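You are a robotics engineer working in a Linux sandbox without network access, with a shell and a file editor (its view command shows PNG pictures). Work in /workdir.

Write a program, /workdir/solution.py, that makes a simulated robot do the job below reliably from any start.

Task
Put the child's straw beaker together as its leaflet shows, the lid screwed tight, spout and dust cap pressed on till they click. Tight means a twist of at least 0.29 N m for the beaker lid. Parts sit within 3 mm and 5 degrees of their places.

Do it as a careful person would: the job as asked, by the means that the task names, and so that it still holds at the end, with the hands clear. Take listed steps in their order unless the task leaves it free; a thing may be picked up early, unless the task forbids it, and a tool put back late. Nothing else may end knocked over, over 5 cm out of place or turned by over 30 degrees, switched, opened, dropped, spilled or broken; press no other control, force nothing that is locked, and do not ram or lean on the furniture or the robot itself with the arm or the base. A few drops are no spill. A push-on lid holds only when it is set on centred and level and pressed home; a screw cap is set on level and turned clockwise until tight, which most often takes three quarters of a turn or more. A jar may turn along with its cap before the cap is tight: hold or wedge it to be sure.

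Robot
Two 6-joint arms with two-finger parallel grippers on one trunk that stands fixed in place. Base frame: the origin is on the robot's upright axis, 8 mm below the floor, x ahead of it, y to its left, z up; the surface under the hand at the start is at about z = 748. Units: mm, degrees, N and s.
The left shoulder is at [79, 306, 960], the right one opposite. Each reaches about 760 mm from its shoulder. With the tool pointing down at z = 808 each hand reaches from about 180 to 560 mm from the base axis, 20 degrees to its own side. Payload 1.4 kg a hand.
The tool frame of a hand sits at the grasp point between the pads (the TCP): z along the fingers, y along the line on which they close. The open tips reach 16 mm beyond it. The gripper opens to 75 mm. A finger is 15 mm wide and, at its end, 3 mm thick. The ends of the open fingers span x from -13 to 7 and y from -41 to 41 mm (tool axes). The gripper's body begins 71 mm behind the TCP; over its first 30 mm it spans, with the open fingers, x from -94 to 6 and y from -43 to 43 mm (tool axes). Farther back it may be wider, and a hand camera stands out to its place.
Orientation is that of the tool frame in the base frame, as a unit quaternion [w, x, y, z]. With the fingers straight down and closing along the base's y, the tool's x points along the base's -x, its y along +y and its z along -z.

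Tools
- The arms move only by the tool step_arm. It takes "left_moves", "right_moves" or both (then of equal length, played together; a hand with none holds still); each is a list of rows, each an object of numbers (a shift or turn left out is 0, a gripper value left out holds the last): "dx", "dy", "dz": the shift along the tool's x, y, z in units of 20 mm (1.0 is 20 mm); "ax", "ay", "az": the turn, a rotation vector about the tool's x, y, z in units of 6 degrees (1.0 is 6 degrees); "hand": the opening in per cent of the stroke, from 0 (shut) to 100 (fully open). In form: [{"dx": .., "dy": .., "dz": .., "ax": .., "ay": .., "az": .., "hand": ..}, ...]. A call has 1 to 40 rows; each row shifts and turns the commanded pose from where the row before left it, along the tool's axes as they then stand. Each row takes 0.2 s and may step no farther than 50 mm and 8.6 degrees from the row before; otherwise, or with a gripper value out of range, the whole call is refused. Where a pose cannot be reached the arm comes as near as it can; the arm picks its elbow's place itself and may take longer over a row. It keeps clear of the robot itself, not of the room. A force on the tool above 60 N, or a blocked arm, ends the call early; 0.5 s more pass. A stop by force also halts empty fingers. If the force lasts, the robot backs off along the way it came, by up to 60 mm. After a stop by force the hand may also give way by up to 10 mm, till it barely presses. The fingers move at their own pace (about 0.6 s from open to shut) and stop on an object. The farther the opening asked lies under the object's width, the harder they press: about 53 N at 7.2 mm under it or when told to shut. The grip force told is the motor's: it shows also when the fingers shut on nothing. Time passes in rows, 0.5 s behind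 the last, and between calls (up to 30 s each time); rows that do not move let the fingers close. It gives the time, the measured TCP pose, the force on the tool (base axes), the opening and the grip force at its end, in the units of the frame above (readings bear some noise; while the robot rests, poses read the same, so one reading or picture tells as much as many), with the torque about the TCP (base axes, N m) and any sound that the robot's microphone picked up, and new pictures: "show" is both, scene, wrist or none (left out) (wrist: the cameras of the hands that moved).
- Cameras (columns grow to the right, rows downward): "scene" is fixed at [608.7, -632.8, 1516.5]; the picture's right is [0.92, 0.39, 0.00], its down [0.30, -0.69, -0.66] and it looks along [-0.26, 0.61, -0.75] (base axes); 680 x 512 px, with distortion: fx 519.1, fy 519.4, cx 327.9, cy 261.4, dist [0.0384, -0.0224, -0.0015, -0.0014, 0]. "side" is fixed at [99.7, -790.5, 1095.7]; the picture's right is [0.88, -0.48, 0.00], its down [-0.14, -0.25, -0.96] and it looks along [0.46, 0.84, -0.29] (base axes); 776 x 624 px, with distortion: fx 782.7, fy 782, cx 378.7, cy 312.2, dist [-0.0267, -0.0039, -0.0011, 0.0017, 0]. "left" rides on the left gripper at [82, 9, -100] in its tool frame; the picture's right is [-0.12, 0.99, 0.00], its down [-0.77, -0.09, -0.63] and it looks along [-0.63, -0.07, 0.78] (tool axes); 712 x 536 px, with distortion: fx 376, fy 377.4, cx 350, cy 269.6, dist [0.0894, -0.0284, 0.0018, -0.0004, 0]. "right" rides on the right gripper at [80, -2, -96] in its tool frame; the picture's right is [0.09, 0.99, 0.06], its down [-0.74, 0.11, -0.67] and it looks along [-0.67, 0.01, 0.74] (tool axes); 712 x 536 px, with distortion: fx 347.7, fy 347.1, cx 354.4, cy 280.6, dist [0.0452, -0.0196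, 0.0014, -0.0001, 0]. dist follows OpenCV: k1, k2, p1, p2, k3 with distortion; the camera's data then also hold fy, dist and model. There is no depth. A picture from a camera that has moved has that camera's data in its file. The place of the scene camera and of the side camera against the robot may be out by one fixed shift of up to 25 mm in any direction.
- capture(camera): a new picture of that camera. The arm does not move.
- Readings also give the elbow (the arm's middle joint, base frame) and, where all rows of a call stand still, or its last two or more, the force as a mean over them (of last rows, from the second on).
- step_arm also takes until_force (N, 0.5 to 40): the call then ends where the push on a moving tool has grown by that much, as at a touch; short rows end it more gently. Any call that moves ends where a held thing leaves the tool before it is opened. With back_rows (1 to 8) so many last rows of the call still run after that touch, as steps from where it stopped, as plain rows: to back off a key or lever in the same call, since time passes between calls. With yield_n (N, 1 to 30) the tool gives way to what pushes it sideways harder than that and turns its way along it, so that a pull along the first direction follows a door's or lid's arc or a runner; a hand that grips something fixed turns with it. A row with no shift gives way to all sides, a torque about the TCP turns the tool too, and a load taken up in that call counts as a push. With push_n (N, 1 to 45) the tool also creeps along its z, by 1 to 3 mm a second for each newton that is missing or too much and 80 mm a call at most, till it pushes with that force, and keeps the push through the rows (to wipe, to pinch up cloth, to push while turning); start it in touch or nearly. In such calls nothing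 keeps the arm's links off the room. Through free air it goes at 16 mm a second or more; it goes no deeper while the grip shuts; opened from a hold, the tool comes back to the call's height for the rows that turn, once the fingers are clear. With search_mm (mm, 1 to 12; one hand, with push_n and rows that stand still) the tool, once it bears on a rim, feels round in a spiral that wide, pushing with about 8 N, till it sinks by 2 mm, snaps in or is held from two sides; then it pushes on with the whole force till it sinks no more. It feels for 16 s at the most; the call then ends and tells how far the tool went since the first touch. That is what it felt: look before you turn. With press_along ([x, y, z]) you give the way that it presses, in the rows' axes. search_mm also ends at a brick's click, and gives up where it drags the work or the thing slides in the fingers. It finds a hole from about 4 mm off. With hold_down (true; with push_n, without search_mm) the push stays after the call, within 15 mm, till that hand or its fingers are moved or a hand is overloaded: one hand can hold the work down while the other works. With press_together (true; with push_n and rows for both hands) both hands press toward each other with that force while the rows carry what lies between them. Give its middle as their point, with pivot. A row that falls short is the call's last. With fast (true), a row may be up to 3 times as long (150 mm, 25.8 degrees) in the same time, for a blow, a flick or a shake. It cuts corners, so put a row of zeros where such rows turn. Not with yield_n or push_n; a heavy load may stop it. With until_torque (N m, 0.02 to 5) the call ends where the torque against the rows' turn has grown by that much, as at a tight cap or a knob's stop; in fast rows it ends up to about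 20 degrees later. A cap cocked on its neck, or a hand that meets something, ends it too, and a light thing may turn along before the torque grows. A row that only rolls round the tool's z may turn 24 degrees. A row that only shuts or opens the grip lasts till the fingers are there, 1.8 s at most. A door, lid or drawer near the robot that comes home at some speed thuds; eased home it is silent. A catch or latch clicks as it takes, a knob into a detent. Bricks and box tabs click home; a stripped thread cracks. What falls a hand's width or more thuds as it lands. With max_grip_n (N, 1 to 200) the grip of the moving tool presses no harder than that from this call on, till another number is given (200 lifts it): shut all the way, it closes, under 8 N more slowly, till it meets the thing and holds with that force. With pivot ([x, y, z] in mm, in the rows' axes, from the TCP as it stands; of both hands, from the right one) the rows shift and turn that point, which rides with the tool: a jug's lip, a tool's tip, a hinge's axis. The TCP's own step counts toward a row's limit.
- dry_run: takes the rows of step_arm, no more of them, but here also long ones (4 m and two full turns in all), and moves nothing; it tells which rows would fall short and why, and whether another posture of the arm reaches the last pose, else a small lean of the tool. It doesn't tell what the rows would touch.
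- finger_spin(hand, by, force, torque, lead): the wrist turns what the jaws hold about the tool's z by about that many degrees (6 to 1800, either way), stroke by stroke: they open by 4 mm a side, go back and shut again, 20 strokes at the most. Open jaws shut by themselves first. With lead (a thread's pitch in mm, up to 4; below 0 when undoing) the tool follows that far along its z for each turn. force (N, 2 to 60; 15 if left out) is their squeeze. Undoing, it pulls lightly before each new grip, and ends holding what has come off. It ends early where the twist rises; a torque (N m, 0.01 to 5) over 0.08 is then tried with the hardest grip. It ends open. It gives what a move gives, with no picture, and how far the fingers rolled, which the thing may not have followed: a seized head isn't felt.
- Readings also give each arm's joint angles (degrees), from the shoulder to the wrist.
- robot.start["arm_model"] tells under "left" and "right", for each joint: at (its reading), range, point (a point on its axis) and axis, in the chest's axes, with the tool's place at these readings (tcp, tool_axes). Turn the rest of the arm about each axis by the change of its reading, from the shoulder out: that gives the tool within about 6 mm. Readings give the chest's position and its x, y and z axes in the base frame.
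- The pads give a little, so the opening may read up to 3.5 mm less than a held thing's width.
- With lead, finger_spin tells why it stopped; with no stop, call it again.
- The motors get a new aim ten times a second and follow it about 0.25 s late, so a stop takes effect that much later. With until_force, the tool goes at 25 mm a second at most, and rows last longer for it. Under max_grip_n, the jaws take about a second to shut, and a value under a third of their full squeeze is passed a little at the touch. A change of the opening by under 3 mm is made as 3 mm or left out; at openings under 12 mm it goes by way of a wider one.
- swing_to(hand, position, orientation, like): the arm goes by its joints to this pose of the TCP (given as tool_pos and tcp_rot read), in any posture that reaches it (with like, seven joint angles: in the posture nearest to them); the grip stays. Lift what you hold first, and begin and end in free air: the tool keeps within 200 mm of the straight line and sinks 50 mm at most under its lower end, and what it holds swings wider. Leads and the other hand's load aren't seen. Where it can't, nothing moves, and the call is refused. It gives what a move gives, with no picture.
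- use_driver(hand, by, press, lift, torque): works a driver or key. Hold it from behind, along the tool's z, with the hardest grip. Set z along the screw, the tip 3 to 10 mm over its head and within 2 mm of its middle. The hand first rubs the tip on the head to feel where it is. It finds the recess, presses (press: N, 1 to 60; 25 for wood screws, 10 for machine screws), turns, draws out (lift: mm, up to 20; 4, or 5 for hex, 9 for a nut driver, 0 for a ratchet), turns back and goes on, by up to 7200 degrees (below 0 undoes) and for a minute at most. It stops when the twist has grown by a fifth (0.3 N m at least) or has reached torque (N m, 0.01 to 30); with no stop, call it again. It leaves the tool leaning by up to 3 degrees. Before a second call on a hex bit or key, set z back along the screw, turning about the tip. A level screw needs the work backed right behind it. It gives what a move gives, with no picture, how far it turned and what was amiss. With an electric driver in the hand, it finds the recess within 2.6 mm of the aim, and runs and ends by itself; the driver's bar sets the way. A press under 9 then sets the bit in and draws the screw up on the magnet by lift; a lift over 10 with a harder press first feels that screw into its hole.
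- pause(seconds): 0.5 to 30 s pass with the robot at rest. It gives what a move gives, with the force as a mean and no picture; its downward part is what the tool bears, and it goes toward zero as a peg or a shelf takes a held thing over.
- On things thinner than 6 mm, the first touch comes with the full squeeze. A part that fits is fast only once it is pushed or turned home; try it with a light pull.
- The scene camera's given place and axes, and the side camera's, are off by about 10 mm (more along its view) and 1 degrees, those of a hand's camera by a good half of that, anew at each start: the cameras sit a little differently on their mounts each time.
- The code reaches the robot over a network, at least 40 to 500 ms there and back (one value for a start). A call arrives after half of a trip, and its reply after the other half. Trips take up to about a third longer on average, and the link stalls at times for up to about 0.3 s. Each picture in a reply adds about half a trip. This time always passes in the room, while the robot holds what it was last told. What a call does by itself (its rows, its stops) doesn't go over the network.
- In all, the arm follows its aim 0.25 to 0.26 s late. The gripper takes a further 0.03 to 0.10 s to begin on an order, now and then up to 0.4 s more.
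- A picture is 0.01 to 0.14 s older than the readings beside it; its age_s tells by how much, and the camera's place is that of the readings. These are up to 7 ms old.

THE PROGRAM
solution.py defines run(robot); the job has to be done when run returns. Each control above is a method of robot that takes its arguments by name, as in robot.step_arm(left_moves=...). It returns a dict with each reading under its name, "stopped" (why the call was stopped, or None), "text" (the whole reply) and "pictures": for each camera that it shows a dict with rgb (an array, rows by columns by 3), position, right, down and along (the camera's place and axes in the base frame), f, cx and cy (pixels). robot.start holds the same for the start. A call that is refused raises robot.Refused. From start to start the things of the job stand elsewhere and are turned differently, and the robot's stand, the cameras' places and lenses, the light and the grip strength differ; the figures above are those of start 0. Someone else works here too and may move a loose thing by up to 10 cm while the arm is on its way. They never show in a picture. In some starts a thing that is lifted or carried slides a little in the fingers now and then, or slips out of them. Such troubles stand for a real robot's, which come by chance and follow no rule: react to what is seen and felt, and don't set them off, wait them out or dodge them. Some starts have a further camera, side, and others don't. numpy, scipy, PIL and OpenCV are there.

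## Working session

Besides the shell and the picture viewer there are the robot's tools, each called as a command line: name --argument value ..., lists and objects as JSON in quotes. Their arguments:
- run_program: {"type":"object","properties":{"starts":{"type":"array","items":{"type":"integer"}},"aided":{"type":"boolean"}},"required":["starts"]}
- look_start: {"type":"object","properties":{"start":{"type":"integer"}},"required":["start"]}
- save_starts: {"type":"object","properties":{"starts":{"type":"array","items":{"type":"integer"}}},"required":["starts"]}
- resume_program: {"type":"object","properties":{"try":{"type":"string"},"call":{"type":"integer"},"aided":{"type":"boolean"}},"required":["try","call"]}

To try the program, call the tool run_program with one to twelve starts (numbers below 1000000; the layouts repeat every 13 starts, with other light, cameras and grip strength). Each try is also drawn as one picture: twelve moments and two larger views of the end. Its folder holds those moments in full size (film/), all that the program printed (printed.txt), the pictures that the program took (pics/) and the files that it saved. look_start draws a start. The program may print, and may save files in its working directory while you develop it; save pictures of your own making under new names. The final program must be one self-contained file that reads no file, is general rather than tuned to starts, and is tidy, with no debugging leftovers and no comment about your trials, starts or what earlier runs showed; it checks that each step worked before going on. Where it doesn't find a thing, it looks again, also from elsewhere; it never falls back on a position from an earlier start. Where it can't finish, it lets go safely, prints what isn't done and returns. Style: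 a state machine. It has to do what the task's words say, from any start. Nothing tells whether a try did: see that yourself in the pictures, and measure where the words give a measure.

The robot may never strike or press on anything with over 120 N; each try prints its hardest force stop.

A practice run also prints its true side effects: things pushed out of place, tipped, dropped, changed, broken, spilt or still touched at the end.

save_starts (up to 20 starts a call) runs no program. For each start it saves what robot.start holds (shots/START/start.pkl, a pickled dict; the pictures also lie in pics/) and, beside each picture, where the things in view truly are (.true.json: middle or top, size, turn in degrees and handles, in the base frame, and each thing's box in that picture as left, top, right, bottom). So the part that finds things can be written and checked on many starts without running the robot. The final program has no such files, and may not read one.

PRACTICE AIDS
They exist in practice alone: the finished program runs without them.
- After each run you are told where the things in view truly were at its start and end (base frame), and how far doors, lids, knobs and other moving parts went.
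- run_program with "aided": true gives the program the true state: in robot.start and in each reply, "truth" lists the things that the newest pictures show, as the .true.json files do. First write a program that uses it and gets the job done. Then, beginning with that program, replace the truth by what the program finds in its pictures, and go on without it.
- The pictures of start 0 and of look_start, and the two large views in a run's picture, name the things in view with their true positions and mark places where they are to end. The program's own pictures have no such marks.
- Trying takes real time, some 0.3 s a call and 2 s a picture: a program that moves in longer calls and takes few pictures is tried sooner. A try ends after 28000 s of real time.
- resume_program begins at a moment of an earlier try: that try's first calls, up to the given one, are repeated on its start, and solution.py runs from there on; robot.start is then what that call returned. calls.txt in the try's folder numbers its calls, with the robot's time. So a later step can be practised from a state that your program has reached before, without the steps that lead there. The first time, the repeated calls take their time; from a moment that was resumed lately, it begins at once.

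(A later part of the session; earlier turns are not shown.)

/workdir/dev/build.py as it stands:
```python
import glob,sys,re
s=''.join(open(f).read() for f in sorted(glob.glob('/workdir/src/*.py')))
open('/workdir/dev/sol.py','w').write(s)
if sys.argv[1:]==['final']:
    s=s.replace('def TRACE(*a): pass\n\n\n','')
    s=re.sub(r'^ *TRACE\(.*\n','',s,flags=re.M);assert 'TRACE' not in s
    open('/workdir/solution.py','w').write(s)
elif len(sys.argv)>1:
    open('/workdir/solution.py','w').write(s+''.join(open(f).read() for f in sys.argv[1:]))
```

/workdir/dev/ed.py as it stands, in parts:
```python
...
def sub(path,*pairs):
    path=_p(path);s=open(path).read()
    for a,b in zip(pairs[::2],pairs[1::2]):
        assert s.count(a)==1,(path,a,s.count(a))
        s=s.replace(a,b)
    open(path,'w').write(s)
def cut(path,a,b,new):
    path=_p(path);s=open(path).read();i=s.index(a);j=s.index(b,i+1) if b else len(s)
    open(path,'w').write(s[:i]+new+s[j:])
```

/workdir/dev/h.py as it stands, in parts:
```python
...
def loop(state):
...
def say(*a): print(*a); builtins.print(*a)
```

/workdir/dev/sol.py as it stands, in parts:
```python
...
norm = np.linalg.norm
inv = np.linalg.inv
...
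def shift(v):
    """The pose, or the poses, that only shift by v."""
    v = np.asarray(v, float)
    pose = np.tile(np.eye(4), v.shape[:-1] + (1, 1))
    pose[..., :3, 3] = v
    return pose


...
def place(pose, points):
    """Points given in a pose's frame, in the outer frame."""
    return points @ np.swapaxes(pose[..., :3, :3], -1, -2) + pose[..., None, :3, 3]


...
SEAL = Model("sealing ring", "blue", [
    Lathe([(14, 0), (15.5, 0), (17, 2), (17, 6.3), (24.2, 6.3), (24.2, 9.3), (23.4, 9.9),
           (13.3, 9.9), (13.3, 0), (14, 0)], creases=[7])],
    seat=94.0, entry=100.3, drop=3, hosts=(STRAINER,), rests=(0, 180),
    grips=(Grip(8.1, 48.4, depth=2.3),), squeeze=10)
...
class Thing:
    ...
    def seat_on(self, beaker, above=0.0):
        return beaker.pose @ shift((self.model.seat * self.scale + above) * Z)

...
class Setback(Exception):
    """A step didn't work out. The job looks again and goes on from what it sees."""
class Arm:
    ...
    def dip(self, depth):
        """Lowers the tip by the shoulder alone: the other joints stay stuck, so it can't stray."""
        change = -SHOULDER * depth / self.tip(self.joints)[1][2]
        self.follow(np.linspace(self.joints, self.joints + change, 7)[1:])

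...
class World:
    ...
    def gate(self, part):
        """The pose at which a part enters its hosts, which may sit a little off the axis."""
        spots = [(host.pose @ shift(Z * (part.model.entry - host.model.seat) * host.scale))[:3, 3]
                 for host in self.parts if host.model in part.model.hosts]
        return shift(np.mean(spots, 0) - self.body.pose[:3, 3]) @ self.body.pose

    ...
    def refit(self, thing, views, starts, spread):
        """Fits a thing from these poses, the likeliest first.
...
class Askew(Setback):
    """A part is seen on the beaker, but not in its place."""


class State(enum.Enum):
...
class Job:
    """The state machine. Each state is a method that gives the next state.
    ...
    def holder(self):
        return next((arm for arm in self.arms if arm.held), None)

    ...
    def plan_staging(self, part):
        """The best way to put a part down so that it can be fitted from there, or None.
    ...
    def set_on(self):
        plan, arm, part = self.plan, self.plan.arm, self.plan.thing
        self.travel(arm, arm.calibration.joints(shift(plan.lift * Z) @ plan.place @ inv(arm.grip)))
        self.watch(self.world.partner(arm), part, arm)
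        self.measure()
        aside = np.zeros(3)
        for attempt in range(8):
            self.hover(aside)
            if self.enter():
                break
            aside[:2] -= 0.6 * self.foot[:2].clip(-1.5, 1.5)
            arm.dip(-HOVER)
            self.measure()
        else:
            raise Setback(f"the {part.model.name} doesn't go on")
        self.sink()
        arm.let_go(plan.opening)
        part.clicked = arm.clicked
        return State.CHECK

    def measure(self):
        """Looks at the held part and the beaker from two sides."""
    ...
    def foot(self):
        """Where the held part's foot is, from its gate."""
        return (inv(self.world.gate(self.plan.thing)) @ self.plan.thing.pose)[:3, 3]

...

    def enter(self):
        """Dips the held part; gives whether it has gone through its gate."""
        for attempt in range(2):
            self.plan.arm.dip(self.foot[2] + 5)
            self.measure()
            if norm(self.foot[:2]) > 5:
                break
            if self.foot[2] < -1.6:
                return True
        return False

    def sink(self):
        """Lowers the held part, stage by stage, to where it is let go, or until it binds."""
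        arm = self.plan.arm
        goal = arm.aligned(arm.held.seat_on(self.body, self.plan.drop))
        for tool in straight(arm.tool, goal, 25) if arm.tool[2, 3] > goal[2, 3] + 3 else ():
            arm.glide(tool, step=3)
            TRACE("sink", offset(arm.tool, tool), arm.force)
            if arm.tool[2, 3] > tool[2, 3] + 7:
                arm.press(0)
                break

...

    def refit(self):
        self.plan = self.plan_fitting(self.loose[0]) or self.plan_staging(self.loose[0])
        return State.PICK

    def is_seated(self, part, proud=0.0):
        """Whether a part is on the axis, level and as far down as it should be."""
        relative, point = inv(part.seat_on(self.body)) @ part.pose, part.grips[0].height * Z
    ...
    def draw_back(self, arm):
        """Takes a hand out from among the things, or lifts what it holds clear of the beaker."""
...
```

```bash
cd /workdir && cat src/f_planning.py
```

```text
# ------------------------------------------------------------------------------------------------
# Planning
# ------------------------------------------------------------------------------------------------

LIFT = 25.0  # how far a thing is lifted at least, before it is carried
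LINK_RADIUS = 45.0
TRUNK = np.vstack([grid(span(75, 15) + 90, span(390, 15), (840, 870, 900)),  # the arms' shelf
                   grid(span(60, 20), span(60, 20), span(300, 20) + 1200)])  # and the mast on it


def joint_margin(joints):
    return np.minimum(joints - JOINT_LOW, JOINT_HIGH - joints).min(-1)


def strain(joints):
    """A cost that grows toward the ends of the joints' range, and is infinite beyond them."""
    margin = joint_margin(joints) / DEG
    return np.where(margin > 1, 2 * np.maximum(10 - margin, 0), np.inf)


def link_beads(frames):
    return beads([frames[1, :3, 3] + 100 * frames[1, :3, 2], *frames[2:5, :3, 3]], 30.0)[0]


def cheapest(costs, surcharge, limit=150):
    """The least of costs[i] + surcharge(i), and its i. Surcharges are reckoned only as needed."""
    best = np.inf, None
    for i in np.argsort(costs)[:limit]:
        if costs[i] >= best[0]:
            break
        cost = costs[i] + surcharge(i)
        if cost < best[0]:
            best = cost, i
    return best


def crowding(room, least, ample):
    """A cost for having less than ample room, which is infinite under the least."""
    return np.inf if room < least else 40 * max(0.0, (ample - room) / (ample - least)) ** 2


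def slant(tool):
    """A cost for a tool that doesn't point straight down."""
    return (tilt(tool @ DOWN) / DEG) ** 2 / 120


def unsteadiness(arm, tools, width):
    """A cost for straddling a wide thing in the arm's plane, in which the arm strays most."""
    outward = unit((tools[..., :3, 3] - arm.calibration.root[:3, 3]) * [1, 1, 0])
    return 35 * (width / 60) ** 6 * np.abs(dot(outward, tools[..., :3, 1]))


def grasps(thing):
    """The tool's poses, in a thing's frame, that take it by a round place; and widths and costs."""
    rank, azimuth, pitch, short = grid(range(len(thing.grips)), np.arange(0, 360, 10) * DEG,
                                       span(150, 10) * DEG, (0, 0.4, 0.7)).T
    height, width, x, lean, depth = np.array(thing.grips)[rank.astype(int)].T
    tools = (shift(np.c_[x, 0 * x, height]) @ turn(Y, lean) @ turn(Z, azimuth) @ turn(Y, pitch)
             @ DOWN @ shift(np.outer(depth * (1 - short), Z) - FINGERTIP))
    return tools, width, 25 * (rank > 0) + 40 * short


@dataclass
class Move:
    """A way to move a thing: the tool's pose in its frame, the fingers' openings, where it goes."""

    cost: float
    arm: Arm
    thing: Thing
    grasp: np.ndarray
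    width: float
    opening: float = STROKE
    place: np.ndarray = None
    lift: float = 0.0
    drop: float = 0.0


class Planner:
    """Finds postures and ways for one arm that keep clear of the things and of the other arm.

    The other arm is taken to stand at partner_joints, if they are given.
    """

    def __init__(self, world, arm, ignore=(), partner_joints=None):
        self.world, self.arm, self.calibration = world, arm, arm.calibration
        ignore = [t for thing in [*ignore, arm.held] if thing for t in [thing] + thing.load]
        self.things = np.vstack([place(thing.pose, thing.cloud) for thing in world.things
                                 if thing not in ignore])
        partner = world.partner(arm)
        frames = partner.calibration.frames(
            partner.joints if partner_joints is None else partner_joints)
        links = link_beads(frames)[:, None] + LINK_RADIUS * unit(grid(*[(-1, 0, 1)] * 3))
        self.partner = Thing(hand_model(round(partner.opening)), pose=frames[6])
        self.robot = np.vstack([TRUNK, links.reshape(-1, 3), place(frames[6], self.partner.cloud)])
        self.tree = cKDTree(np.r_[self.things, self.robot])

    @staticmethod
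    def hand_gap(tool, opening, points):
        """How near points come to the hand; its bulky parts count as nearer than they are."""
        points = place(inv(tool), points)
        points = points[(np.abs(points + 120 * Z) < [200, 160, 240]).all(1)]
        gaps = [block.gap(points).min(initial=100) for block in hand_model(round(opening)).shapes]
        return min(min(gaps[:4]), min(gaps[4:]) - 5)

    def height_over_ground(self, points):
        return (points[:, 2] - self.world.ground(points)).min()

    def load_room(self, thing, pose):
        points = place(pose @ inv(thing.pose), thing.points[::7])
        return min(self.tree.query(points, distance_upper_bound=50)[0].min(),
                   self.height_over_ground(points))

    def room(self, joints, opening, loaded=False):
        """The least distance between the arm and anything else, in this posture."""
        frames = self.calibration.frames(joints)
        tool, blocks = frames[6], hand_model(round(opening)).shapes
        rooms = [self.hand_gap(tool, opening, self.things),
                 self.hand_gap(tool, opening, self.robot) - 45,
                 self.tree.query(link_beads(frames))[0].min() - LINK_RADIUS - 20]
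        rooms += [self.height_over_ground(place(tool, block.corners)) + allowance
                  for block, allowance in zip(blocks, (3, 3, 0, 0, -5, -5, -5))]
        if loaded and self.arm.held:
            rooms.append(self.load_room(self.arm.held, tool @ self.arm.grip))
        return min(rooms)

    def is_free(self, start, end, wanted):
        """Whether the way between two postures has room, or near its ends as much as they have."""
        count = int(np.abs(end - start).sum() / (3 * DEG)) + 2
        rooms = [self.room(joints, self.arm.opening, True) for joints in (start, end)]
        for i in sorted(range(1, count), key=lambda i: -(i & -i)):
            needed = min(wanted, rooms[0] + 1.5 * (i - 2), rooms[1] + 1.5 * (count - i - 2))
            if self.room(start + (end - start) * i / count, self.arm.opening, True) < needed:
                return False
        return True

    def route(self, goal):
        """Postures through which the arm can travel to the goal, keeping what it carries low."""
        start = self.arm.joints
        lifts = [DEG * np.array([0, -lift, bend, 0, 0, 0])
                 for lift in (0, 8, 16, 30, 45) for bend in (0, lift, -lift / 2)][2:]
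        lifts += [DEG * np.array([swing * self.arm.side, -lift, 0, 0, 0, 0])
                  for swing in (12, 25) for lift in (5, 15)]
        lifts = sorted(itertools.product(lifts, lifts), key=lambda pair: np.abs(pair).sum())
        ways = [[start + first, goal + last] for first, last in lifts]
        ways += [[way[0], self.arm.home, way[1]] for way in ways]
        if self.arm.held:
            tools = straight(*self.calibration.tool(np.array([start, goal])), 150, 25 * DEG)
            ways.insert(1, self.calibration.joints(tools)[:-1])
        is_free = cache(lambda *leg: self.is_free(np.array(leg[0]), np.array(leg[1]), leg[2]))
        for wanted, way in itertools.product((22, 10, 2), ways):
            stops = [start, *np.clip(way, JOINT_LOW, JOINT_HIGH), goal]
            stops = list(dict.fromkeys(map(tuple, stops)))
            if all(is_free(*leg, wanted) for leg in zip(stops, stops[1:])):
                return np.array(stops[1:])
        raise Setback(f"there is no free way for the {self.arm.name} arm")

    def way_to_lookout(self, points, subjects, across):
        """A route to where the camera sees points on some things, across a line of sight."""
        options = grid(np.arange(0, 360, 15) * DEG, np.arange(10, 80, 12) * DEG,
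                       (220, 260, 300, 350, 420), np.arange(0, 360, 30) * DEG, span(22, 22) * DEG)
        azimuth, rise, away, roll, pan = options.T
        cameras = (shift(points.mean(0)) @ turn(Z, azimuth) @ turn(Y, np.pi / 2 + rise)
                   @ shift(-away[:, None] * Z) @ turn(Z, roll) @ turn(X, -15 * DEG) @ turn(Y, pan))
        tools = cameras @ inv(self.calibration.mount)
        joints = self.calibration.joints(tools)
        costs = (strain(joints) + np.abs(rise / DEG - 20) / 2 + away / 8 + 10 * np.abs(pan)
                 + 2 * np.abs(joints - self.arm.joints).sum(1))
        costs += 50 * np.cos(azimuth - np.arctan2(across[1], across[0])) ** 2
        hand, able = hand_model(round(STROKE)), np.isfinite(costs)
        corners = place(tools[able], np.vstack([block.corners for block in hand.shapes[2:]]))
        cramped = (cKDTree(self.robot).query(corners, distance_upper_bound=70)[0] < 70).any(1)
        costs[able] += np.where(cramped, np.inf, 0)
        blockers = [thing for thing in self.world.things if thing not in subjects] + [self.partner]

        def surcharge(i):
            hidden = [thing.hides(cameras[i, :3, 3], points)
                      for thing in blockers + [Thing(hand, pose=tools[i])]]
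            return 60 * np.any(hidden, 0).mean() + crowding(self.room(joints[i], STROKE), 15, 35)

        while (best := cheapest(costs, surcharge, 1000)[1]) is not None:
            with suppress(Setback):
                return self.route(joints[best])
            costs[np.cos(azimuth - azimuth[best]) > 0.8] = np.inf
        raise Setback(f"the {self.arm.name} hand finds no place to look from")

    def way_aside(self):
        """The shift, mostly none, that takes the held thing from under what is over it."""
        points = self.arm.held.points[::3]
        tree = cKDTree(self.things[self.things[:, 2] > points[:, 2].min() + 8])

        def merit(aside):
            way = beads([0 * Z, aside, aside + 60 * Z], 4.0)[0]
            gaps = tree.query(points + way[:, None], distance_upper_bound=5)[0].min(1)
            return -np.square(5 - gaps.clip(0, 5)).sum() - norm(aside) / 2

        return max([0 * Z, *(20 * circle(12) + 4 * Z)], key=merit)

    def way_up(self):
        """The shift that lifts the held thing clear of what is round it, as far as the arm can."""
        lifts = np.arange(LIFT, 150, 15)
        postures = self.calibration.joints(shift(np.outer(lifts, Z)) @ self.arm.tool)
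        rooms = [min(self.room(joints, self.arm.opening, True), 18) for joints in postures]
        return Z * lifts[np.argmax(rooms - lifts / 20 - 100 * (joint_margin(postures) < 0))]

    def reach_costs(self, tools, lift):
        """What it costs the arm to take these poses, to back off from them and to lift."""
        corners = np.vstack([block.corners for block in hand_model(20).shapes])
        lowest = (tools[..., 2, :3] @ corners.T).min(-1) + tools[..., 2, 3]
        margin = joint_margin(solve_joints(inv(self.calibration.base) @ tools))
        able = (lowest > self.world.table.height) & (margin > -8 * DEG)
        costs, tools = np.full(able.shape, np.inf), tools[able]
        if able.any():
            poses = np.stack([tools, tools @ BACK, shift(lift * Z) @ tools])
            joints = self.calibration.joints(poses)
            costs[able] = slant(tools) + strain(joints).max(0) + np.abs(joints[0, :, 4:]).sum(1)
        return costs

    def placement(self, grasp, opening, places, lift):
        """Of some places for a thing that is held by this grasp, the best one's cost and number."""
        tools = places @ grasp

        def surcharge(i):
            return crowding(self.room(self.calibration.joints(tools[i]), opening), 1.5, 10)

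        return cheapest(self.reach_costs(tools, lift), surcharge, 20)

    def move(self, thing, places, lift):
        """The best way to put a thing at one of the places, picking it up first if need be."""
        arm = self.arm
        if arm.held is thing:
            opening = min(arm.opening + 14, STROKE)
            cost, i = self.placement(inv(arm.grip), opening, places, lift)
            if i is None:
                return None
            return Move(cost, arm, thing, inv(arm.grip), arm.opening, opening, places[i], lift)
        local, widths, costs = grasps(thing)
        tools, points, moves = thing.pose @ local, thing.points, {}
        costs = costs + self.reach_costs(tools, 25) + 40 * np.abs(tools[:, 2, 1])
        costs += unsteadiness(arm, tools, widths)
        able, ends = np.isfinite(costs), np.zeros(len(costs))
        ends[able] = self.reach_costs(places @ local[able, None], lift).min(1)

        def crowding_at(i, opening):
            way = tools[i] @ shift(np.outer((0, 15, 40), -Z))
            rooms = [self.room(joints, opening) for joints in self.calibration.joints(way)]
            rooms += [self.hand_gap(tool, opening, points) for tool in way]
            return crowding(min(rooms), 1.5, 10)

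        def surcharge(i):
            openings = np.unique(np.minimum(widths[i] + [10, 18, 26, 36, 44], STROKE))[::-1]
            cost, j = cheapest(np.arange(len(openings)), lambda j: crowding_at(i, openings[j]))
            end, k = (np.inf, None) if j is None else self.placement(
                local[i], min(widths[i] + 14, STROKE), places, lift)
            if k is not None:
                moves[i] = arm, thing, local[i], widths[i], openings[j], places[k], lift
            return cost + end - ends[i]

        cost, i = cheapest(costs + ends, surcharge, 600)
        return None if i is None else Move(cost, *moves[i])
```

```bash
cd /workdir && grep -c "doesn't go on" runs/*/printed.txt | grep -v ":0"; for d in runs/04[0-9]_* runs/05*_* runs/06*_*; do grep -v "^END\|put together" $d/printed.txt | sed "s/^SETBACK [0-9]* //" ; done | sed 's/ ([0-9])//; s/[0-9.]* mm, not [0-9]*/../' | sort | uniq -c | sort -rn | head -40; python3 dev/st.py 059 | cut -c1-900
```

```text
runs/023_start4/printed.txt:1
runs/030_start17/printed.txt:1
runs/064_start67/printed.txt:7
     16 PICK: the next part can't be reached
      9 SURVEY: the beaker isn't found
      7 SET_ON: the sealing ring doesn't go on
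      7 PICK: the beaker body isn't seen where it should be
      4 PICK: the left fingers stopped at ..
      4 CHOOSE: the beaker body can't be put down as it is held
      3 SET_ON: the left arm stopped: stopped in row 5 (left hand): the held thing left the tool; the commanded pose is now the measured one
      2 released 65.8 [1.  0.3 0.3] cap [428.0, -120.0, 866.0] -62.0 0; body [428.0, -120.0, 787.0] 101.0 0
      2 PICK: the lid isn't seen where it should be
      2 CHOOSE: the straw isn't found
      1 wait 75.0 0.1 [-0.6, -1.6, -1.6] [401.1, -34.4, 858.2] [396.0, -50.0, 847.0] 1 [ -9.7 -14.1  10.1]
      1 up 75.0 -0.4 869.1 [398.0, -48.0, 846.0] 0 [-10.9  -8.1  22.3]
      1 up 74.8 0.1 [-0.3, -0.5, -3.3] [399.2, -36.9, 868.9] [394.0, -52.0, 857.0] 1 [ -9.3 -13.7  11. ]
      1 up 60.5 [ 3.5 -0.1  1.7] cap [360.0, -313.0, 772.0] -15.0 0
      1 up 54.6 [ 1.1  0.4 -0.8] [1.9 0.9 0.1] True cap [436.0, -116.0, 910.0] -63.0 1; body [438.0, -116.0, 832.0] 100.0 1
      1 straw
      1 start 55.9 52.8 [0.2, 0.1, -0.4] [401.6, -34.4, 858.2] [404.0, -44.0, 847.0] 0 [-9.4 -4.6 10.7]
      1 released 66.5 [ 1.4 -0.1 -0. ] cap [428.0, -121.0, 866.0] -63.0 0; body [427.0, -121.0, 787.0] 101.0 0
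      1 released 65.8 [1.  0.2 0.3] cap [428.0, -120.0, 866.0] -62.0 0; body [428.0, -120.0, 787.0] 101.0 0
      1 released 60.5 [ -0.8   0.5 -25.5] cap [360.0, -313.0, 772.0] -15.0 0
      1 released 54.6 [ -3.    0.7 -45.6] [-0.2  0.  -1.4] True cap [432.0, -115.0, 865.0] -62.0 0; body [432.0, -115.0, 788.0] 100.0 0
      1 pressed 39.5 [ -3.7  -0.4 -50. ] [ 0.4  0.1 16.6] True cap [426.0, -121.0, 865.0] -62.0 0; body [426.0, -121.0, 787.0] 101.0 0
      1 open 75.0 -1.8 858.4 [397.0, -49.0, 847.0] 1 [ -9.4 -14.   10.3]
      1 open 75.0 -1.3 858.3 [397.0, -49.0, 847.0] 2 [ -9.5 -13.8  10.2]
      1 open 75.0 -0.9 858.2 [396.0, -50.0, 847.0] 1 [ -9.7 -14.1  10.1]
      1 o3 75.0 0.0 [-0.9, -0.8, -0.9] [401.1, -34.4, 858.2] [396.0, -50.0, 847.0] 1 [ -9.7 -14.1  10.1]
      1 o2 63.0 0.0 [-1.2, -1.1, -1.1] [400.8, -34.6, 858.2] [401.0, -47.0, 847.0] 1 [-10.4  -8.   10.4]
      1 o1 58.9 0.0 [-1.8, -1.0, -0.6] [400.6, -34.6, 858.1] [402.0, -46.0, 847.0] 1 [-10.3  -6.4  10.4]
      1 eased 39.5 [ -3.2   0.7 -45.6] [-1.1 -0.6  0.1] True cap [426.0, -120.0, 865.0] -62.0 0; body [426.0, -120.0, 788.0] 101.0 0
      1 down 75.0 7.0 856.1 [398.0, -48.0, 846.0] 2 [-10.8 -14.    8.8]
      1 down 75.0 3.8 856.8 [398.0, -49.0, 846.0] 2 [ -9.8 -14.7   9.5]
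      1 down 75.0 12.5 855.0 [397.0, -47.0, 846.0] 2 [ -9.5 -14.2   7.6]
      1 down 75.0 11.6 846.9 [398.0, -46.0, 846.0] 1 [-10.6 -14.1  -0.7]
      1 down 75.0 10.1 855.7 [397.0, -48.0, 846.0] 2 [-10.3 -15.    8.3]
      1 down 75.0 0.2 857.2 [398.0, -49.0, 846.0] 2 [ -9.5 -14.7  10. ]
      1 down 39.5 [ -2.9   0.  -26.2] cap [360.0, -313.0, 774.0] -15.0 1
      1 down 39.5 [ -0.7   0.9 -41.2] [-1.3 -1.   1.5] False cap [429.0, -120.0, 870.0] -62.0 0; body [427.0, -120.0, 787.0] 101.0 0
      1 closed 39.9 [1.  0.2 0.3] cap [429.0, -120.0, 866.0] -62.0 0; body [428.0, -120.0, 787.0] 101.0 0
      1 closed 39.5 [1.  0.3 0.3] cap [429.0, -120.0, 866.0] -62.0 0; body [428.0, -120.0, 787.0] 101.0 0
      1 closed 39.5 [1.  0.3 0.3] cap [428.0, -120.0, 866.0] -62.0 1; body [428.0, -120.0, 787.0] 101.0 0
059_start54 | 58 body r c3 p10 put | 76 ring l c19 p20 h h h d1.6,-4 s0.7,0.6 | 125 stra l c7 p20 h d0.4,-0! d0.6,-1! h h h d1.6,-4 s1.2,-0.1 | 176 seal l c12 p10 h d0.2,-4 s1.0,-0.2 | 214 lid r c11 p0 h d1.4,-4 s0.2,3.7 scr s0.6,2.5 s1.7,1.0 s1.4,-0.3 s1.2,-0.7 tig tw4:0.68 put | 340 stra r c11 p10 h d0.6,-2 s0.8,0.2 | 374 spou r c33 p100 put | 393 spou r c62 p70 h h d2.1,-5 s0.9,1.3 pre 12 20 !heard: snap 28 | 444 cap r c2 p10 h h d0.4,-4 s0.4,1.4 pre !heard: snap 12 LOW  

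059_start1007 | 58 body r c4 p10 !stopped in row 10 (r <<67 PICK (0): the right arm stopped: stopped in row 10 (right h>> | 129 body r c4 p10 put | 151 ring l c19 p10 h d1.3,-1! d1.1,-1! h h d0.3,-2 s0.8,1.5 | 193 stra l c2 p0 h d1.7,-2 s1.3,-0.4 | 228 seal l c9 p0 h d0.7,-3 s1.8,0.4 | 259 lid r c7 p0 h h d1.7,-4 s1.0,4.6 scr s1.1,3.1 s1.3,1.8 s1.1,0.9 s0.5,1.4 tig !stopped in row 9 (le <<360 TIGHTEN (4): the left arm stopped: stopped in row 9 (left >> tig tw6:0.69 put | 460 stra r c26 p10 h d0.9,-4 s0.8,0.3 | 499 spou r c73 p70 h h h d2.4,-6 s0.5,0.7 pre !heard: snap 12 | 555 cap r c4 p10 h h d1.2,-3 s0.4,1.4 pre !heard: snap 12 LOW 516tbea0.39 570tdus0.43 

059_start1023 | 58 body l c3 p0 put | 77 ring l c24 p10 h d2.3,-7 s1.3,1.4 | 109 stra r c17 p20 h d1.6,-0! d1.7,-0! d1.3,3! h d0.9,-1! d1.5,-0! h h h d0.8,-5 s1.2,0.4 | 175 seal l c23 p10 h h d1.1,-6 s1.6,0.5 | 215 lid r c25 p30 h d2.9,-4 s0.4,5.5 scr s0.5,2.8 s0.1,1.2 s0.2,-0.4 s0.7,-0.1 tig tw4:0.67 put | 345 stra r c21 p20 h h d0.7,-4 s0.5,0.5 | 399 spou r c183 p90 h h d1.8,-6 s0.8,1.3 pre 12 20 !heard: snap 28 | 458 cap l c3 p10 h h h h d0.4,-5 s0.6,1.8 pre 12 20 28 !heard: snap 36 LOW  

059_start1030 | 58 body r c3 p10 put | 77 ring l c11 p20 h d1.3,-4 s0.9,1.4 | 114 stra l c59 p70 h h h d0.7,-4 s1.8,0.2 | 162 seal l c10 p10 h h h d0.6,0! d0.4,-3 s0.5,0.5 | 221 lid r c9 p0 h h h h d2.7,-5 s0.8,4.8 scr s1.4,3.6 s1.3,1.9 s1.0,1.1 s0.9,0.3 tig tw4:0.81 put | 369 stra r c25 p20 h d0.4,-2 s0.6,0.3 | 408 spou r c93 p50 h d2.0,-6 s0.7,1.5 pre 12 !heard: snap 20 | 455 cap r c7 p20 h h h d0.6,-3 s1.4,1.3 pre 12 20 28 36 !heard: snap 44 LOW  

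059_start1061 | 58 body l c7 p20 <<61 PICK (0): the beaker body isn't seen where it should be>> | 122 body l c2 p10 put | 143 ring l c17 p10 h d2.0,-5 s0.5,0.5 | 173 stra r c8 p10 h h d1.1,-0! d1.2,-0! h h d1.2,-4 s0.5,-0.1 | 232 seal l c9 p0 h h d1.1,-5 s1.4,0.2 | 267 lid r c34 p30 h d2.5,-3 s0.2,5.0 scr s0.4,3.2 s0.6,2.2 s0.5,0.8 s0.4,-0.5 tig tw4:0.68 put | 392 stra r c22 p20 h h h h d0.9,-5 s0.9,0.2 | 442 spou r c57 p60 h h d1.1,-6 s0.4,1.7 pre 12 !heard: snap 20 | 493 cap l c5 p10 h d0.6,-0! d0.3,-0! h h d0.9,-3 s0.7,1.7 pre 12 20 28 !heard: snap 36 LOW 61tbea0.03 

059_start1070 | 58 body r c2 p10 put | 75 ring l c105 p40 <<88 PICK (0): the left fingers stopped at 0.0 mm, not 8>> | PICK? <<150 PICK (0): the next part can't be reached>> | PICK? <<206 PICK (0): the next part can't be reached>> | PICK? <<262 PICK (0): the next part can't be reached>> | PICK? <<318 PICK (0): the next part can't be reached>> LOW  

059_start1076 | 58 body l c2 p10 put | 75 ring l c9 p20 h d1.7,-6 s0.5,0.8 | 109 stra l c2 p0 h h d1.9,-4 s1.1,-0.1 | 149 seal l c9 p0 h h h h h d2.1,-1! d2.5,-1! h h h d1.3,-3 s1.4,-0.6 | 211 lid r c14 p10 h h d1.4,-2 s0.1,4.0 scr s0.3,3.0 s0.2,1.5 s0.5,0.3 s0.5,0.3 tig tw4:0.71 put | 341 stra r c25 p20 h d0.8,-5 s0.4,0.6 | 377 spou r c72 p50 h d1.5,-4 s0.7,1.3 pre !heard: snap 12 | 429 cap r c6 p10 h h d0.4,-3 s1.1,1.5 pre 12 20 28 36 !heard: snap 44 LOW  

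059_start1079 | 58 body r c1 p0 put | 77 ring l c35 p40 h d1.6,-6 s0.2,0.7 | 108 stra l c7 p20 h h h d0.6,-1! d0.9,-1! h h d1.3,-3 s1.2,0.4 | 165 seal l c13 p10 h h h d1.1,-3 s1.8,0.7 | 205 lid r c20 p10 h h d2.3,-6 s0.1,3.9 scr s0.4,2.9 s1.9,1.5 s1.1,-1.0 s1.0,-1.9 tig tw5:0.92 put | 331 stra r c11 p10 h h d0.9,-4 s0.3,-0.2 | 369 spou r c67 p60 h d2.3,-8 s0.1,1.5 pre 12 20 28 36 !heard: snap 44 | 416 cap r c35 p40 h h d0.1,-4 s0.5,0.8 pre !heard: snap 12 LOW 432tbea0.23 
```

```bash
cd /workdir && cat dev/ed.py; cat src/e_world.py
```

```text
import glob
def _p(p): return glob.glob(f'/workdir/src/{p}_*.py')[0] if len(p)==1 else p
def sub(path,*pairs):
    path=_p(path);s=open(path).read()
    for a,b in zip(pairs[::2],pairs[1::2]):
        assert s.count(a)==1,(path,a,s.count(a))
        s=s.replace(a,b)
    open(path,'w').write(s)
def cut(path,a,b,new):
    path=_p(path);s=open(path).read();i=s.index(a);j=s.index(b,i+1) if b else len(s)
    open(path,'w').write(s[:i]+new+s[j:])
# ------------------------------------------------------------------------------------------------
# The world: where things are
# ------------------------------------------------------------------------------------------------

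MAP_STEP = 8
MAP_X, MAP_Y = np.arange(180, 860, MAP_STEP), np.arange(-720, 720, MAP_STEP)
GLIMPSE, FAINT, FOUND, SURE = 0.22, 0.35, 0.48, 0.6  # grades of a fit's quality


def mosaic(views, images, heights, others):
    """The mean of an image of each view, seen from above at these heights."""
    points = grid(MAP_X, MAP_Y, heights)
    total, count = 0.0, 0.5
    for view, image in zip(views, images):
        shown = view.shows(points, others).reshape(-1, len(heights))
        total += shown * sample(image, view.project(points).reshape(-1, len(heights), 2), 2)
        count += shown
    return (total / count).mean(1).reshape(len(MAP_X), -1)


def summits(scores, apart, count):
    """The indices of a map's highest peaks, and their places."""
    rows, columns = np.nonzero((scores == ndimage.maximum_filter(scores, apart)) & (scores > 0.01))
    best = np.argsort(-scores[rows, columns])[:count]
    return [((i, j), X * MAP_X[i] + Y * MAP_Y[j]) for i, j in zip(rows[best], columns[best])]


class World:
    """What the cameras have shown of the things on the table."""

    def __init__(self, robot, arms):
        self.robot, self.arms = robot, arms
        self.table = Table(height=745.0)
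        self.parts = [Thing(model, self.table) for model in LEAFLET_ORDER]
        self.body = self.parts[0]
        self.boards, self.calibrated = [], False
        self.leaflet = Thing(LEAFLET)
        self.whites = {name: np.ones(3) for name in robot.start["pictures"]}

    @property
    def things(self):
        return [t for t in self.boards + [self.leaflet] + self.parts if t.pose is not None]

    @property
    def points(self):
        return np.vstack([np.zeros((0, 3))] + [thing.points for thing in self.things])

    def partner(self, arm):
        return self.arms[arm is self.arms[0]]

    def is_on_beaker(self, part):
        """Whether a part is on the beaker or over it, however it may sit."""
        return (part is not self.body and part.pose is not None
                and norm(self.body.local(part.middle)[:2]) < 25
                and self.body.local(part.middle)[2] > 30)

    def gate(self, part):
        """The pose at which a part enters its hosts, which may sit a little off the axis."""
        spots = [(host.pose @ shift(Z * (part.model.entry - host.model.seat) * host.scale))[:3, 3]
                 for host in self.parts if host.model in part.model.hosts]
        return shift(np.mean(spots, 0) - self.body.pose[:3, 3]) @ self.body.pose

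    def view(self, name):
        picture = self.robot.capture(camera=name)["pictures"][name]
        arms = sorted(self.arms, key=lambda arm: arm.name != name)
        hands = [arm.hand() for arm in arms]
        if arms[0].name != name:
            return View(picture, self.whites[name], hands)
        posture = arms[0].joints, arms[0].sense
        return View(picture, self.whites[name], hands, arms[0].calibration, posture)

    def fixed_views(self):
        return [self.view(name) for name in self.whites if name not in SIDES]

    def find_bracket(self, arm):
        """Finds how a camera sits on its hand, from the outline of the open fingers."""
        view = View(self.robot.capture(camera=arm.name)["pictures"][arm.name], np.ones(3))
        view.pose = arm.calibration.bracket
        fingers = Thing(Model("fingers", "dark", [FingerOutline(arm.opening)]))
        depths = shift(span(36, 3)[:, None] * view.pose[:3, 2])
        shifts = grid(span(21, 1), span(21, 1.5)) @ view.pose[:3, :2].T
        ranked = scan([view], fingers, depths, shifts, 2, [])
        merit = best_fit([view], fingers, [pose for _, pose in ranked[:4]], leeway(5, 0.5), [])
        if merit > FOUND:
            arm.calibration.bracket = inv(fingers.pose) @ view.pose
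        return merit

    def board_guesses(self, views):
        """Where the views, roughly laid together, show light squares on a darker ground."""
        light = mosaic(views, [view.tint("light") for view in views], [self.table.height], [])
        ticks = span(24 * MAP_STEP, MAP_STEP)
        headings, scores = turn(Z, np.arange(0, 90, 5) * DEG), []
        for heading in headings:
            out = np.abs(grid(ticks, ticks) @ heading[:2, :2]).max(1) - BOARD_HALF
            inside, border = out < 0, (out > 5) & (out < 45)
            kernel = inside / inside.sum() - border / border.sum()
            scores.append(cv2.filter2D(light, -1, kernel.reshape(len(ticks), -1)))
        return [shift(spot + Z * self.table.height) @ headings[np.argmax(scores, 0)[index]]
                for index, spot in summits(np.max(scores, 0), 35, 4)]

    def sight_board(self, views, guess):
        """Fits a board in each view by itself, since the cameras' poses are still in doubt."""
        board, sightings, merit = Thing(PLAIN_BOARD), [], 0.0
        poses = guess @ turn(Z, span(25, 5) * DEG)
        shifts = grid(span(72, 8), span(72, 8), span(60, 15))
        for view in views:
            score, pose = scan([view], board, poses, shifts, 12, [])[0]
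            if score > 0.15:
                board.assume(pose, leeway(15, 4))
                sighting, = fit([view], [board], [board], [], (10, 8, 5, 3, 2, 1, 1))
                if sighting.count > 70 and quality([sighting]) > 0.55 and tilt(board.pose) < 0.25:
                    sightings.append(sighting)
                    merit += score * sighting.hits
        board.table = self.table
        board.assume(guess, leeway(50, (0.01, 0.01, 20)))
        return merit, board, sightings

    def calibrate(self, views):
        """Finds the two boards and, by them, the table and the errors of the arms."""
        found = [self.sight_board(views, guess) for guess in self.board_guesses(views)]
        found = [result[1:] for result in sorted(found, key=lambda result: -result[0])[:2]]
        if len(found) < 2 or len(found[1][1]) < 3:
            return False
        self.boards = [board for board, _ in found]
        unknowns = views + self.boards + [self.table] + [arm.calibration for arm in self.arms]
        for reach in np.geomspace(150, 2, 14):
            adjust(found[0][1] + found[1][1], unknowns, reach)
        fit(views, self.boards, unknowns, [], (8, 5, 3, 2, 1))
        for board in self.boards:
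            self.name_board(board, views)
        self.balance(views)
        self.find_leaflet(views)
        return True

    def register(self, views):
        """Finds the cameras' poses of new views by the boards."""
        fixed = [view for view in views if not view.calibration]
        sightings = []
        for board in self.boards:
            for sighting in self.sight_board(fixed, board.pose)[2]:
                sighting.thing = board
                sightings.append(sighting)
        for reach in np.geomspace(50, 2, 8) if sightings else ():
            adjust(sightings, fixed, reach)
        fit(views, self.boards, views + self.boards, self.things, (8, 5, 3, 2, 1))

    def is_registered(self, view):
        """Whether a view's pose can be trusted: a fixed camera has to agree with the boards."""
        return bool(view.calibration) or quality(
            [Sighting(view, board, self.things, 1.5) for board in self.boards]) > FOUND

    @staticmethod
    def name_board(board, views):
        """Tells by its fixtures which board it is and which way round it lies."""
        trials = []
        for model, heading in itertools.product((STRAW_BOARD, DRYING_BOARD), range(4)):
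            trial = Thing(model, board.table, board.pose @ turn(Z, heading * 90 * DEG))
            sightings = [Sighting(view, trial, [], 1.5) for view in views]
            trials.append((sum(s.hits - 0.4 * s.count for s in sightings), trial))
        best = max(trials, key=lambda trial: trial[0])[1]
        board.model = best.model
        board.assume(best.pose, board.spread)

    def balance(self, views):
        """Takes each camera's white from the boards."""
        patch = grid(span(110, 10), span(110, 10), [BOARD_TOP])
        points = np.vstack([place(board.pose, patch) for board in self.boards])
        for white in self.whites.values():
            colours = [sample(view.rgb, view.project(points)[None])[0, view.shows(points)]
                       for view in views if view.white is white]
            colours = np.vstack(colours + [np.ones(3)]) + 1.0
            bright = colours[colours.sum(1) >= np.median(colours.sum(1))]
            white[:] = np.median(bright / bright[:, 1:2], axis=0)

    def find_leaflet(self, views):
        poses = shift([780, 0, self.table.height]) @ turn(Z, (span(40, 5) - 90) * DEG)
        shifts = grid(span(220, 14), span(490, 14), [0])
        ranked = scan(views[::2], self.leaflet, poses, shifts, 20, [])
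        poses = [pose for _, pose in ranked[:3]]
        ranked = scan(views, self.leaflet, poses, grid(span(12, 3), span(12, 3), [0]), 8, [])
        return best_fit(views, self.leaflet, [ranked[0][1]], leeway(10, (1, 1, 5)), [])

    def evidence(self, view, colour):
        """Where a view may show a thing of this colour. White things show by narrow streaks."""
        image = view.tint(colour).copy()
        if colour == "white":
            light = np.log((view.coarse(2) / view.white).min(2) + 30).astype(np.float32)
            upper, lower = (cv2.morphologyEx(light, kind, np.ones((9, 9)))
                            for kind in (cv2.MORPH_CLOSE, cv2.MORPH_OPEN))
            image *= ramp(upper - lower, 0.1, 0.14)
        printed = view.project(self.leaflet.edges(view.eye)[0]).clip(-9999, 9999) / 2
        cv2.fillConvexPoly(image, cv2.convexHull(printed.astype(np.int32)), 0)
        return cv2.GaussianBlur(image, (0, 0), 2)

    def resting_poses(self, thing, lean):
        """A thing's poses at one lean with all headings, its middle over the origin."""
        headings = np.arange(0, 360, 5 if thing.model is STRAW else 15)
        if lean % 180 == 0:
            headings = headings[:12] if thing.model is RING else headings[:1]
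        pose = turn(X, lean * DEG) @ shift(-thing.model.ball[0] * thing.scale)
        foot = place(pose, thing.cloud)[:, 2].min()
        return shift(Z * (self.table.height - foot)) @ turn(Z, headings * DEG) @ pose

    def ground(self, points):
        """The height of the table, or of a board, under each point."""
        on_board = np.any([np.abs(board.local(points)[..., :2]).max(-1) < BOARD_HALF
                           for board in self.boards], 0)
        return self.table.height + on_board * BOARD_TOP * self.table.scale

    def altitude(self, thing):
        return (thing.points[:, 2] - self.ground(thing.points)).min()

    def beyond_boards(self, spots):
        """How far places lie outside the stretch of table that the boards span."""
        rim = ConvexHull(np.vstack([board.points[:, :2] for board in self.boards])).equations
        return (spots[:, :2] @ rim[:, :2].T + rim[:, 2]).max(1)

    def free_spots(self, thing, radius):
        """Flat places of this radius on or between the boards, and how much room each has."""
        spots = grid(MAP_X, MAP_Y, [0])
        spots = spots[self.beyond_boards(spots) < -35]
        spots[:, 2] = self.ground(spots)
        spots = spots[(self.ground(spots[:, None] + radius * circle(24)) == spots[:, 2:]).all(1)]
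        points = np.vstack([t.points for t in self.things if t not in [thing] + thing.load])
        points = points[points[:, 2] > self.table.height + 12]
        return spots, cKDTree(points[:, :2]).query(spots[:, :2])[0]

    def find_all(self, things, views):
        """Finds things, refines the calibration by them and gives those that aren't found."""
        missing = [thing for thing in sorted(things, key=lambda t: t.model.colour == "white")
                   if not self.find(thing, views)]
        found = self.boards + [thing for thing in things if thing not in missing]
        unknowns = views + found
        if not self.calibrated:
            unknowns += [self.table] + [arm.calibration for arm in self.arms]
        fit(views, found, unknowns, self.things, (2, 1, 1))
        for board in self.boards:
            board.assume(board.pose, leeway(3, (0.01, 0.01, 1)))
        self.calibrated = True
        return missing

    def find(self, thing, views):
        """Looks for a thing where it was, then all over the table. Gives whether it is found."""
        others = [other for other in self.things if other not in [thing] + thing.load]
        results = [(FAINT, thing.pose) if thing.load else (FOUND, None)]
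        if thing.pose is not None:
            nearest = self.best_views(views, thing.middle, others)
            results.append((self.refit(thing, nearest, [thing.pose], leeway(5, 5)), thing.pose))
        if results[-1][0] < SURE:
            colours = {part.model.colour for part in [thing] + thing.load[:1]}
            images = [sum(self.evidence(view, colour) for colour in colours) for view in views]
            searches = [self.search(thing, lean, views, images, others)
                        for lean in thing.model.rests]
            for rank, trials in enumerate(itertools.zip_longest(*searches)):
                results += filter(None, trials)
                if rank > 1 and max(merit for merit, _ in results) > SURE:
                    break
        merit, pose = max(results, key=lambda result: result[0])
        TRACE("found", thing, merit, pose)
        thing.assume(pose, leeway(2, 3))
        return merit > results[0][0]

    def search(self, thing, lean, views, images, others):
        """Fits a thing that lies at this lean wherever its colour shows, the likeliest place first.

        Yields the quality and the pose for each place, or None.
        """
        poses = self.resting_poses(thing, lean)
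        extent = np.ptp(place(poses[0], thing.cloud), axis=0)
        reach = 40 if thing.load else max(20, extent[:2].max() // 14 * 4)
        shifts = grid(span(reach, 4), span(reach, 4), (0, 8, 16))
        heights = self.table.height + 8 + extent[2] * np.array([0.4, 0.65, 0.9])
        votes = ndimage.gaussian_filter(mosaic(views, images, heights, others),
                                        extent[:2].max() / 4 / MAP_STEP)
        votes /= 1 + self.beyond_boards(grid(MAP_X, MAP_Y)).clip(0).reshape(votes.shape) / 100
        for index, spot in summits(votes, 5, 20):
            if votes[index] < 0.1 * votes.max():
                break
            nearest = self.best_views(views, spot + Z * heights[1], others)
            ranked = scan(nearest[:4], thing, shift(spot) @ poses, shifts, 4, others + thing.load)
            starts = [pose for score, pose in ranked[:2] if score > 0.1]
            merit = starts and self.refit(thing, nearest, starts, leeway(5, 12))
            yield (merit, thing.pose) if merit and self.is_plausible(thing) else None

    def is_plausible(self, thing):
        """Whether a thing lies on the ground, and not where the leaflet's print mimics it."""
        along, back, _ = self.leaflet.local(thing.middle)
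        return -4 < self.altitude(thing) < 12 and (abs(along) > 230 or back < -106)

    def find_on_beaker(self, part, views):
        """Looks for a part at its seat and over it, where it may sit askew. Gives the quality."""
        seat, rise = part.seat_on(self.body), (part.model.entry - part.model.seat) * part.scale
        headings = turn(Z, np.arange(0, 180, 5 if part.model is RING else 180) * DEG)
        level = scan(views, part, seat @ headings, np.zeros((1, 3)), 4, self.things)[0][1]
        merit = best_fit(views, part, [level], leeway(3, 3), self.things)
        if merit < SURE:
            first, middle = part.pose, part.middle
            poses = [about(middle, turn(lean)) @ level
                     for lean in grid(span(24, 8), span(24, 8), [0]) * DEG]
            shifts = grid(span(8, 2), span(8, 2), np.arange(0, rise + 5, 2))
            starts = [pose for _, pose in scan(views, part, poses, shifts, 3, self.things)[:3]]
            askew = best_fit(views, part, starts, leeway(3, 5), self.things)
            if askew > merit + 0.1:
                return askew
            part.assume(first, leeway(3, 3))
        return merit

    @staticmethod
    def best_views(views, point, others):
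        """The views that show most of what is round a point, best first."""
        points = point + grid((-25, 0, 25), (-25, 0, 25), (-15, 15))
        merits = [view.shows(points, others).mean() ** 2 * view.focal[0] / norm(point - view.eye)
                  for view in views]
        return [views[i] for i in np.argsort(merits)[::-1][:7]]

    def refit(self, thing, views, starts, spread):
        """Fits a thing from these poses, the likeliest first.

        A ring on it may have turned, and a lying straw may have been mistaken for its shadow.
        """
        thing.move(starts[0])
        if thing.model is STRAW and abs(thing.pose[2, 2]) < 0.2:
            asides = np.outer(span(7, 7), np.cross(Z, thing.pose[:3, 2]))
            starts = np.vstack(shift(asides)[:, None] @ starts)
        for ring in [part for part in thing.load if part.model is RING]:
            headings = ring.pose @ turn(Z, span(88, 2) * DEG)
            ring.move(scan(views, ring, headings, np.zeros((1, 3)), 4, self.things)[0][1])
        return best_fit(views, thing, starts, spread, self.things)

    def track(self, thing, views, reach=(12, 12, 3), turns=(np.eye(4),), spread=leeway(3, 2),
              least=FAINT):
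        """Fits a thing that should be near its pose, and gives the quality.

        It is taken to have shifted only if that fits clearly better, and stays if it isn't seen.
        """
        before = thing.pose
        poses, shifts = turns @ before, grid(*[span(distance, 1.5) for distance in reach])
        starts = [pose for _, pose in scan(views, thing, poses, shifts, 2.5, self.things)[:2]]
        shifted = self.refit(thing, views, starts, spread), thing.pose
        stayed = best_fit(views, thing, [before], spread, self.things), thing.pose
        merit, pose = shifted if shifted[0] > stayed[0] + 0.06 else stayed
        thing.assume(pose if merit > least else before, spread)
        TRACE("track", thing, views, merit, before)
        return merit

    def track_held(self, arm, views):
        """Finds how a thing sits in the fingers, between which it may have slid and swivelled.

        The ring may also have rolled there.
        """
        stages = [(6, [0], span(18, 3)), (6, span(56, 8), span(32, 8)), (15, [0], span(90, 6))]
        pads = arm.tool @ shift(PAD)
        for reach, rolls, swivels in stages if arm.held.model is RING else stages[::2]:
            turns = [pads @ turn(angles) @ inv(pads) for angles in grid(rolls, swivels, [0]) * DEG]
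            merit = self.track(arm.held, views, [reach] * 3, turns, leeway(3, 4), GLIMPSE)
            if merit > FOUND:
                break
        arm.hold(arm.held)
        return merit > GLIMPSE

    def quality(self, thing, views):
        return quality([Sighting(view, thing, self.things, 1.5) for view in views])

    def align(self, view):
        """Shifts a view so that it shows the beaker where that is taken to be."""
        pose, middle = self.body.pose, self.body.middle
        self.track(self.body, [view], (12, 12, 9))
        view.pose = shift(middle - self.body.middle) @ view.pose
        self.body.assume(pose, self.body.spread)

    def compare(self, part, views):
        """Fits a part and the beaker together; the first view's pose is taken as right.

        Gives the quality of each one's fit.
        """
        things = [part, self.body] + self.body.load
        sightings = fit(views, things, things + views[1:], self.things, (3, 2, 1.5, 1, 1))
        merits = [quality([s for s in sightings if (s.thing is part) == own]) for own in (1, 0)]
        TRACE("compare", part, views, merits, sightings)
        return merits


def TRACE(*a): pass
```

```bash
cd /workdir && python3 - <<'E'
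import sys; sys.path.insert(0,'dev')
from ed import *
cut('g','    def enter(self):','    def sink(self):','''    def enter(self):
        """Dips the held part; gives whether it is through its gate, or as low as it is to go."""
        part = self.plan.thing
        goal = inv(self.world.gate(part)) @ part.seat_on(self.body, self.plan.drop)
        level = max(goal[2, 3], -1.6)
        for attempt in range(2):
            self.plan.arm.dip(self.foot[2] - level + 3.4)
            self.measure()
            if norm(self.foot[:2]) > 5:
                break
            if self.foot[2] < level:
                return True
        return False

''')
sub('g','''    """A part is seen on the beaker, but not in its place."""''','''    """A part has come to the beaker, but not into its place."""''',
'''raise Setback(f"the {part.model.name} doesn't go on")''','''raise Askew(f"the {part.model.name} doesn't go on as it is held")''',
'''    def refit(self):
''','''    def refit(self):
        if self.holder:
            self.draw_back(self.holder)
            self.plan = self.plan_staging(self.holder.held)
            return State.PUT_DOWN if self.plan else State.RECOVER
''')
E
cat > dev/exp_deep.py <<'E'
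_take = Job.take
_extra = [(3.0, 4.5, 6.0)[int(os.getcwd().split('start')[-1]) % 3] if 'start' in os.getcwd() else 4.5]
def take(self, plan, squeeze):
    if plan.thing.model is SEAL and _extra:
        e = _extra.pop(); say('deeper by', e)
        plan.grasp = shift(-e * Z) @ plan.grasp
    _take(self, plan, squeeze)
    if plan.thing.model is SEAL: say('tips at', place(inv(plan.arm.grip), np.array([[-3., 0, 16], [6, 0, 16]]))[:, 2])
Job.take = take
_set = Job.set_on
def set_on(self):
    if self.plan.thing.model is SEAL: say('drop', self.plan.drop)
    return _set(self)
Job.set_on = set_on
loop(State.SURVEY)
E
echo '{"setbacks":4,"load":3,"exp":"/workdir/dev/exp_deep.py"}' > dev/cfg.json; python3 dev/build.py dev/h.py
```

```text
(no output)
```

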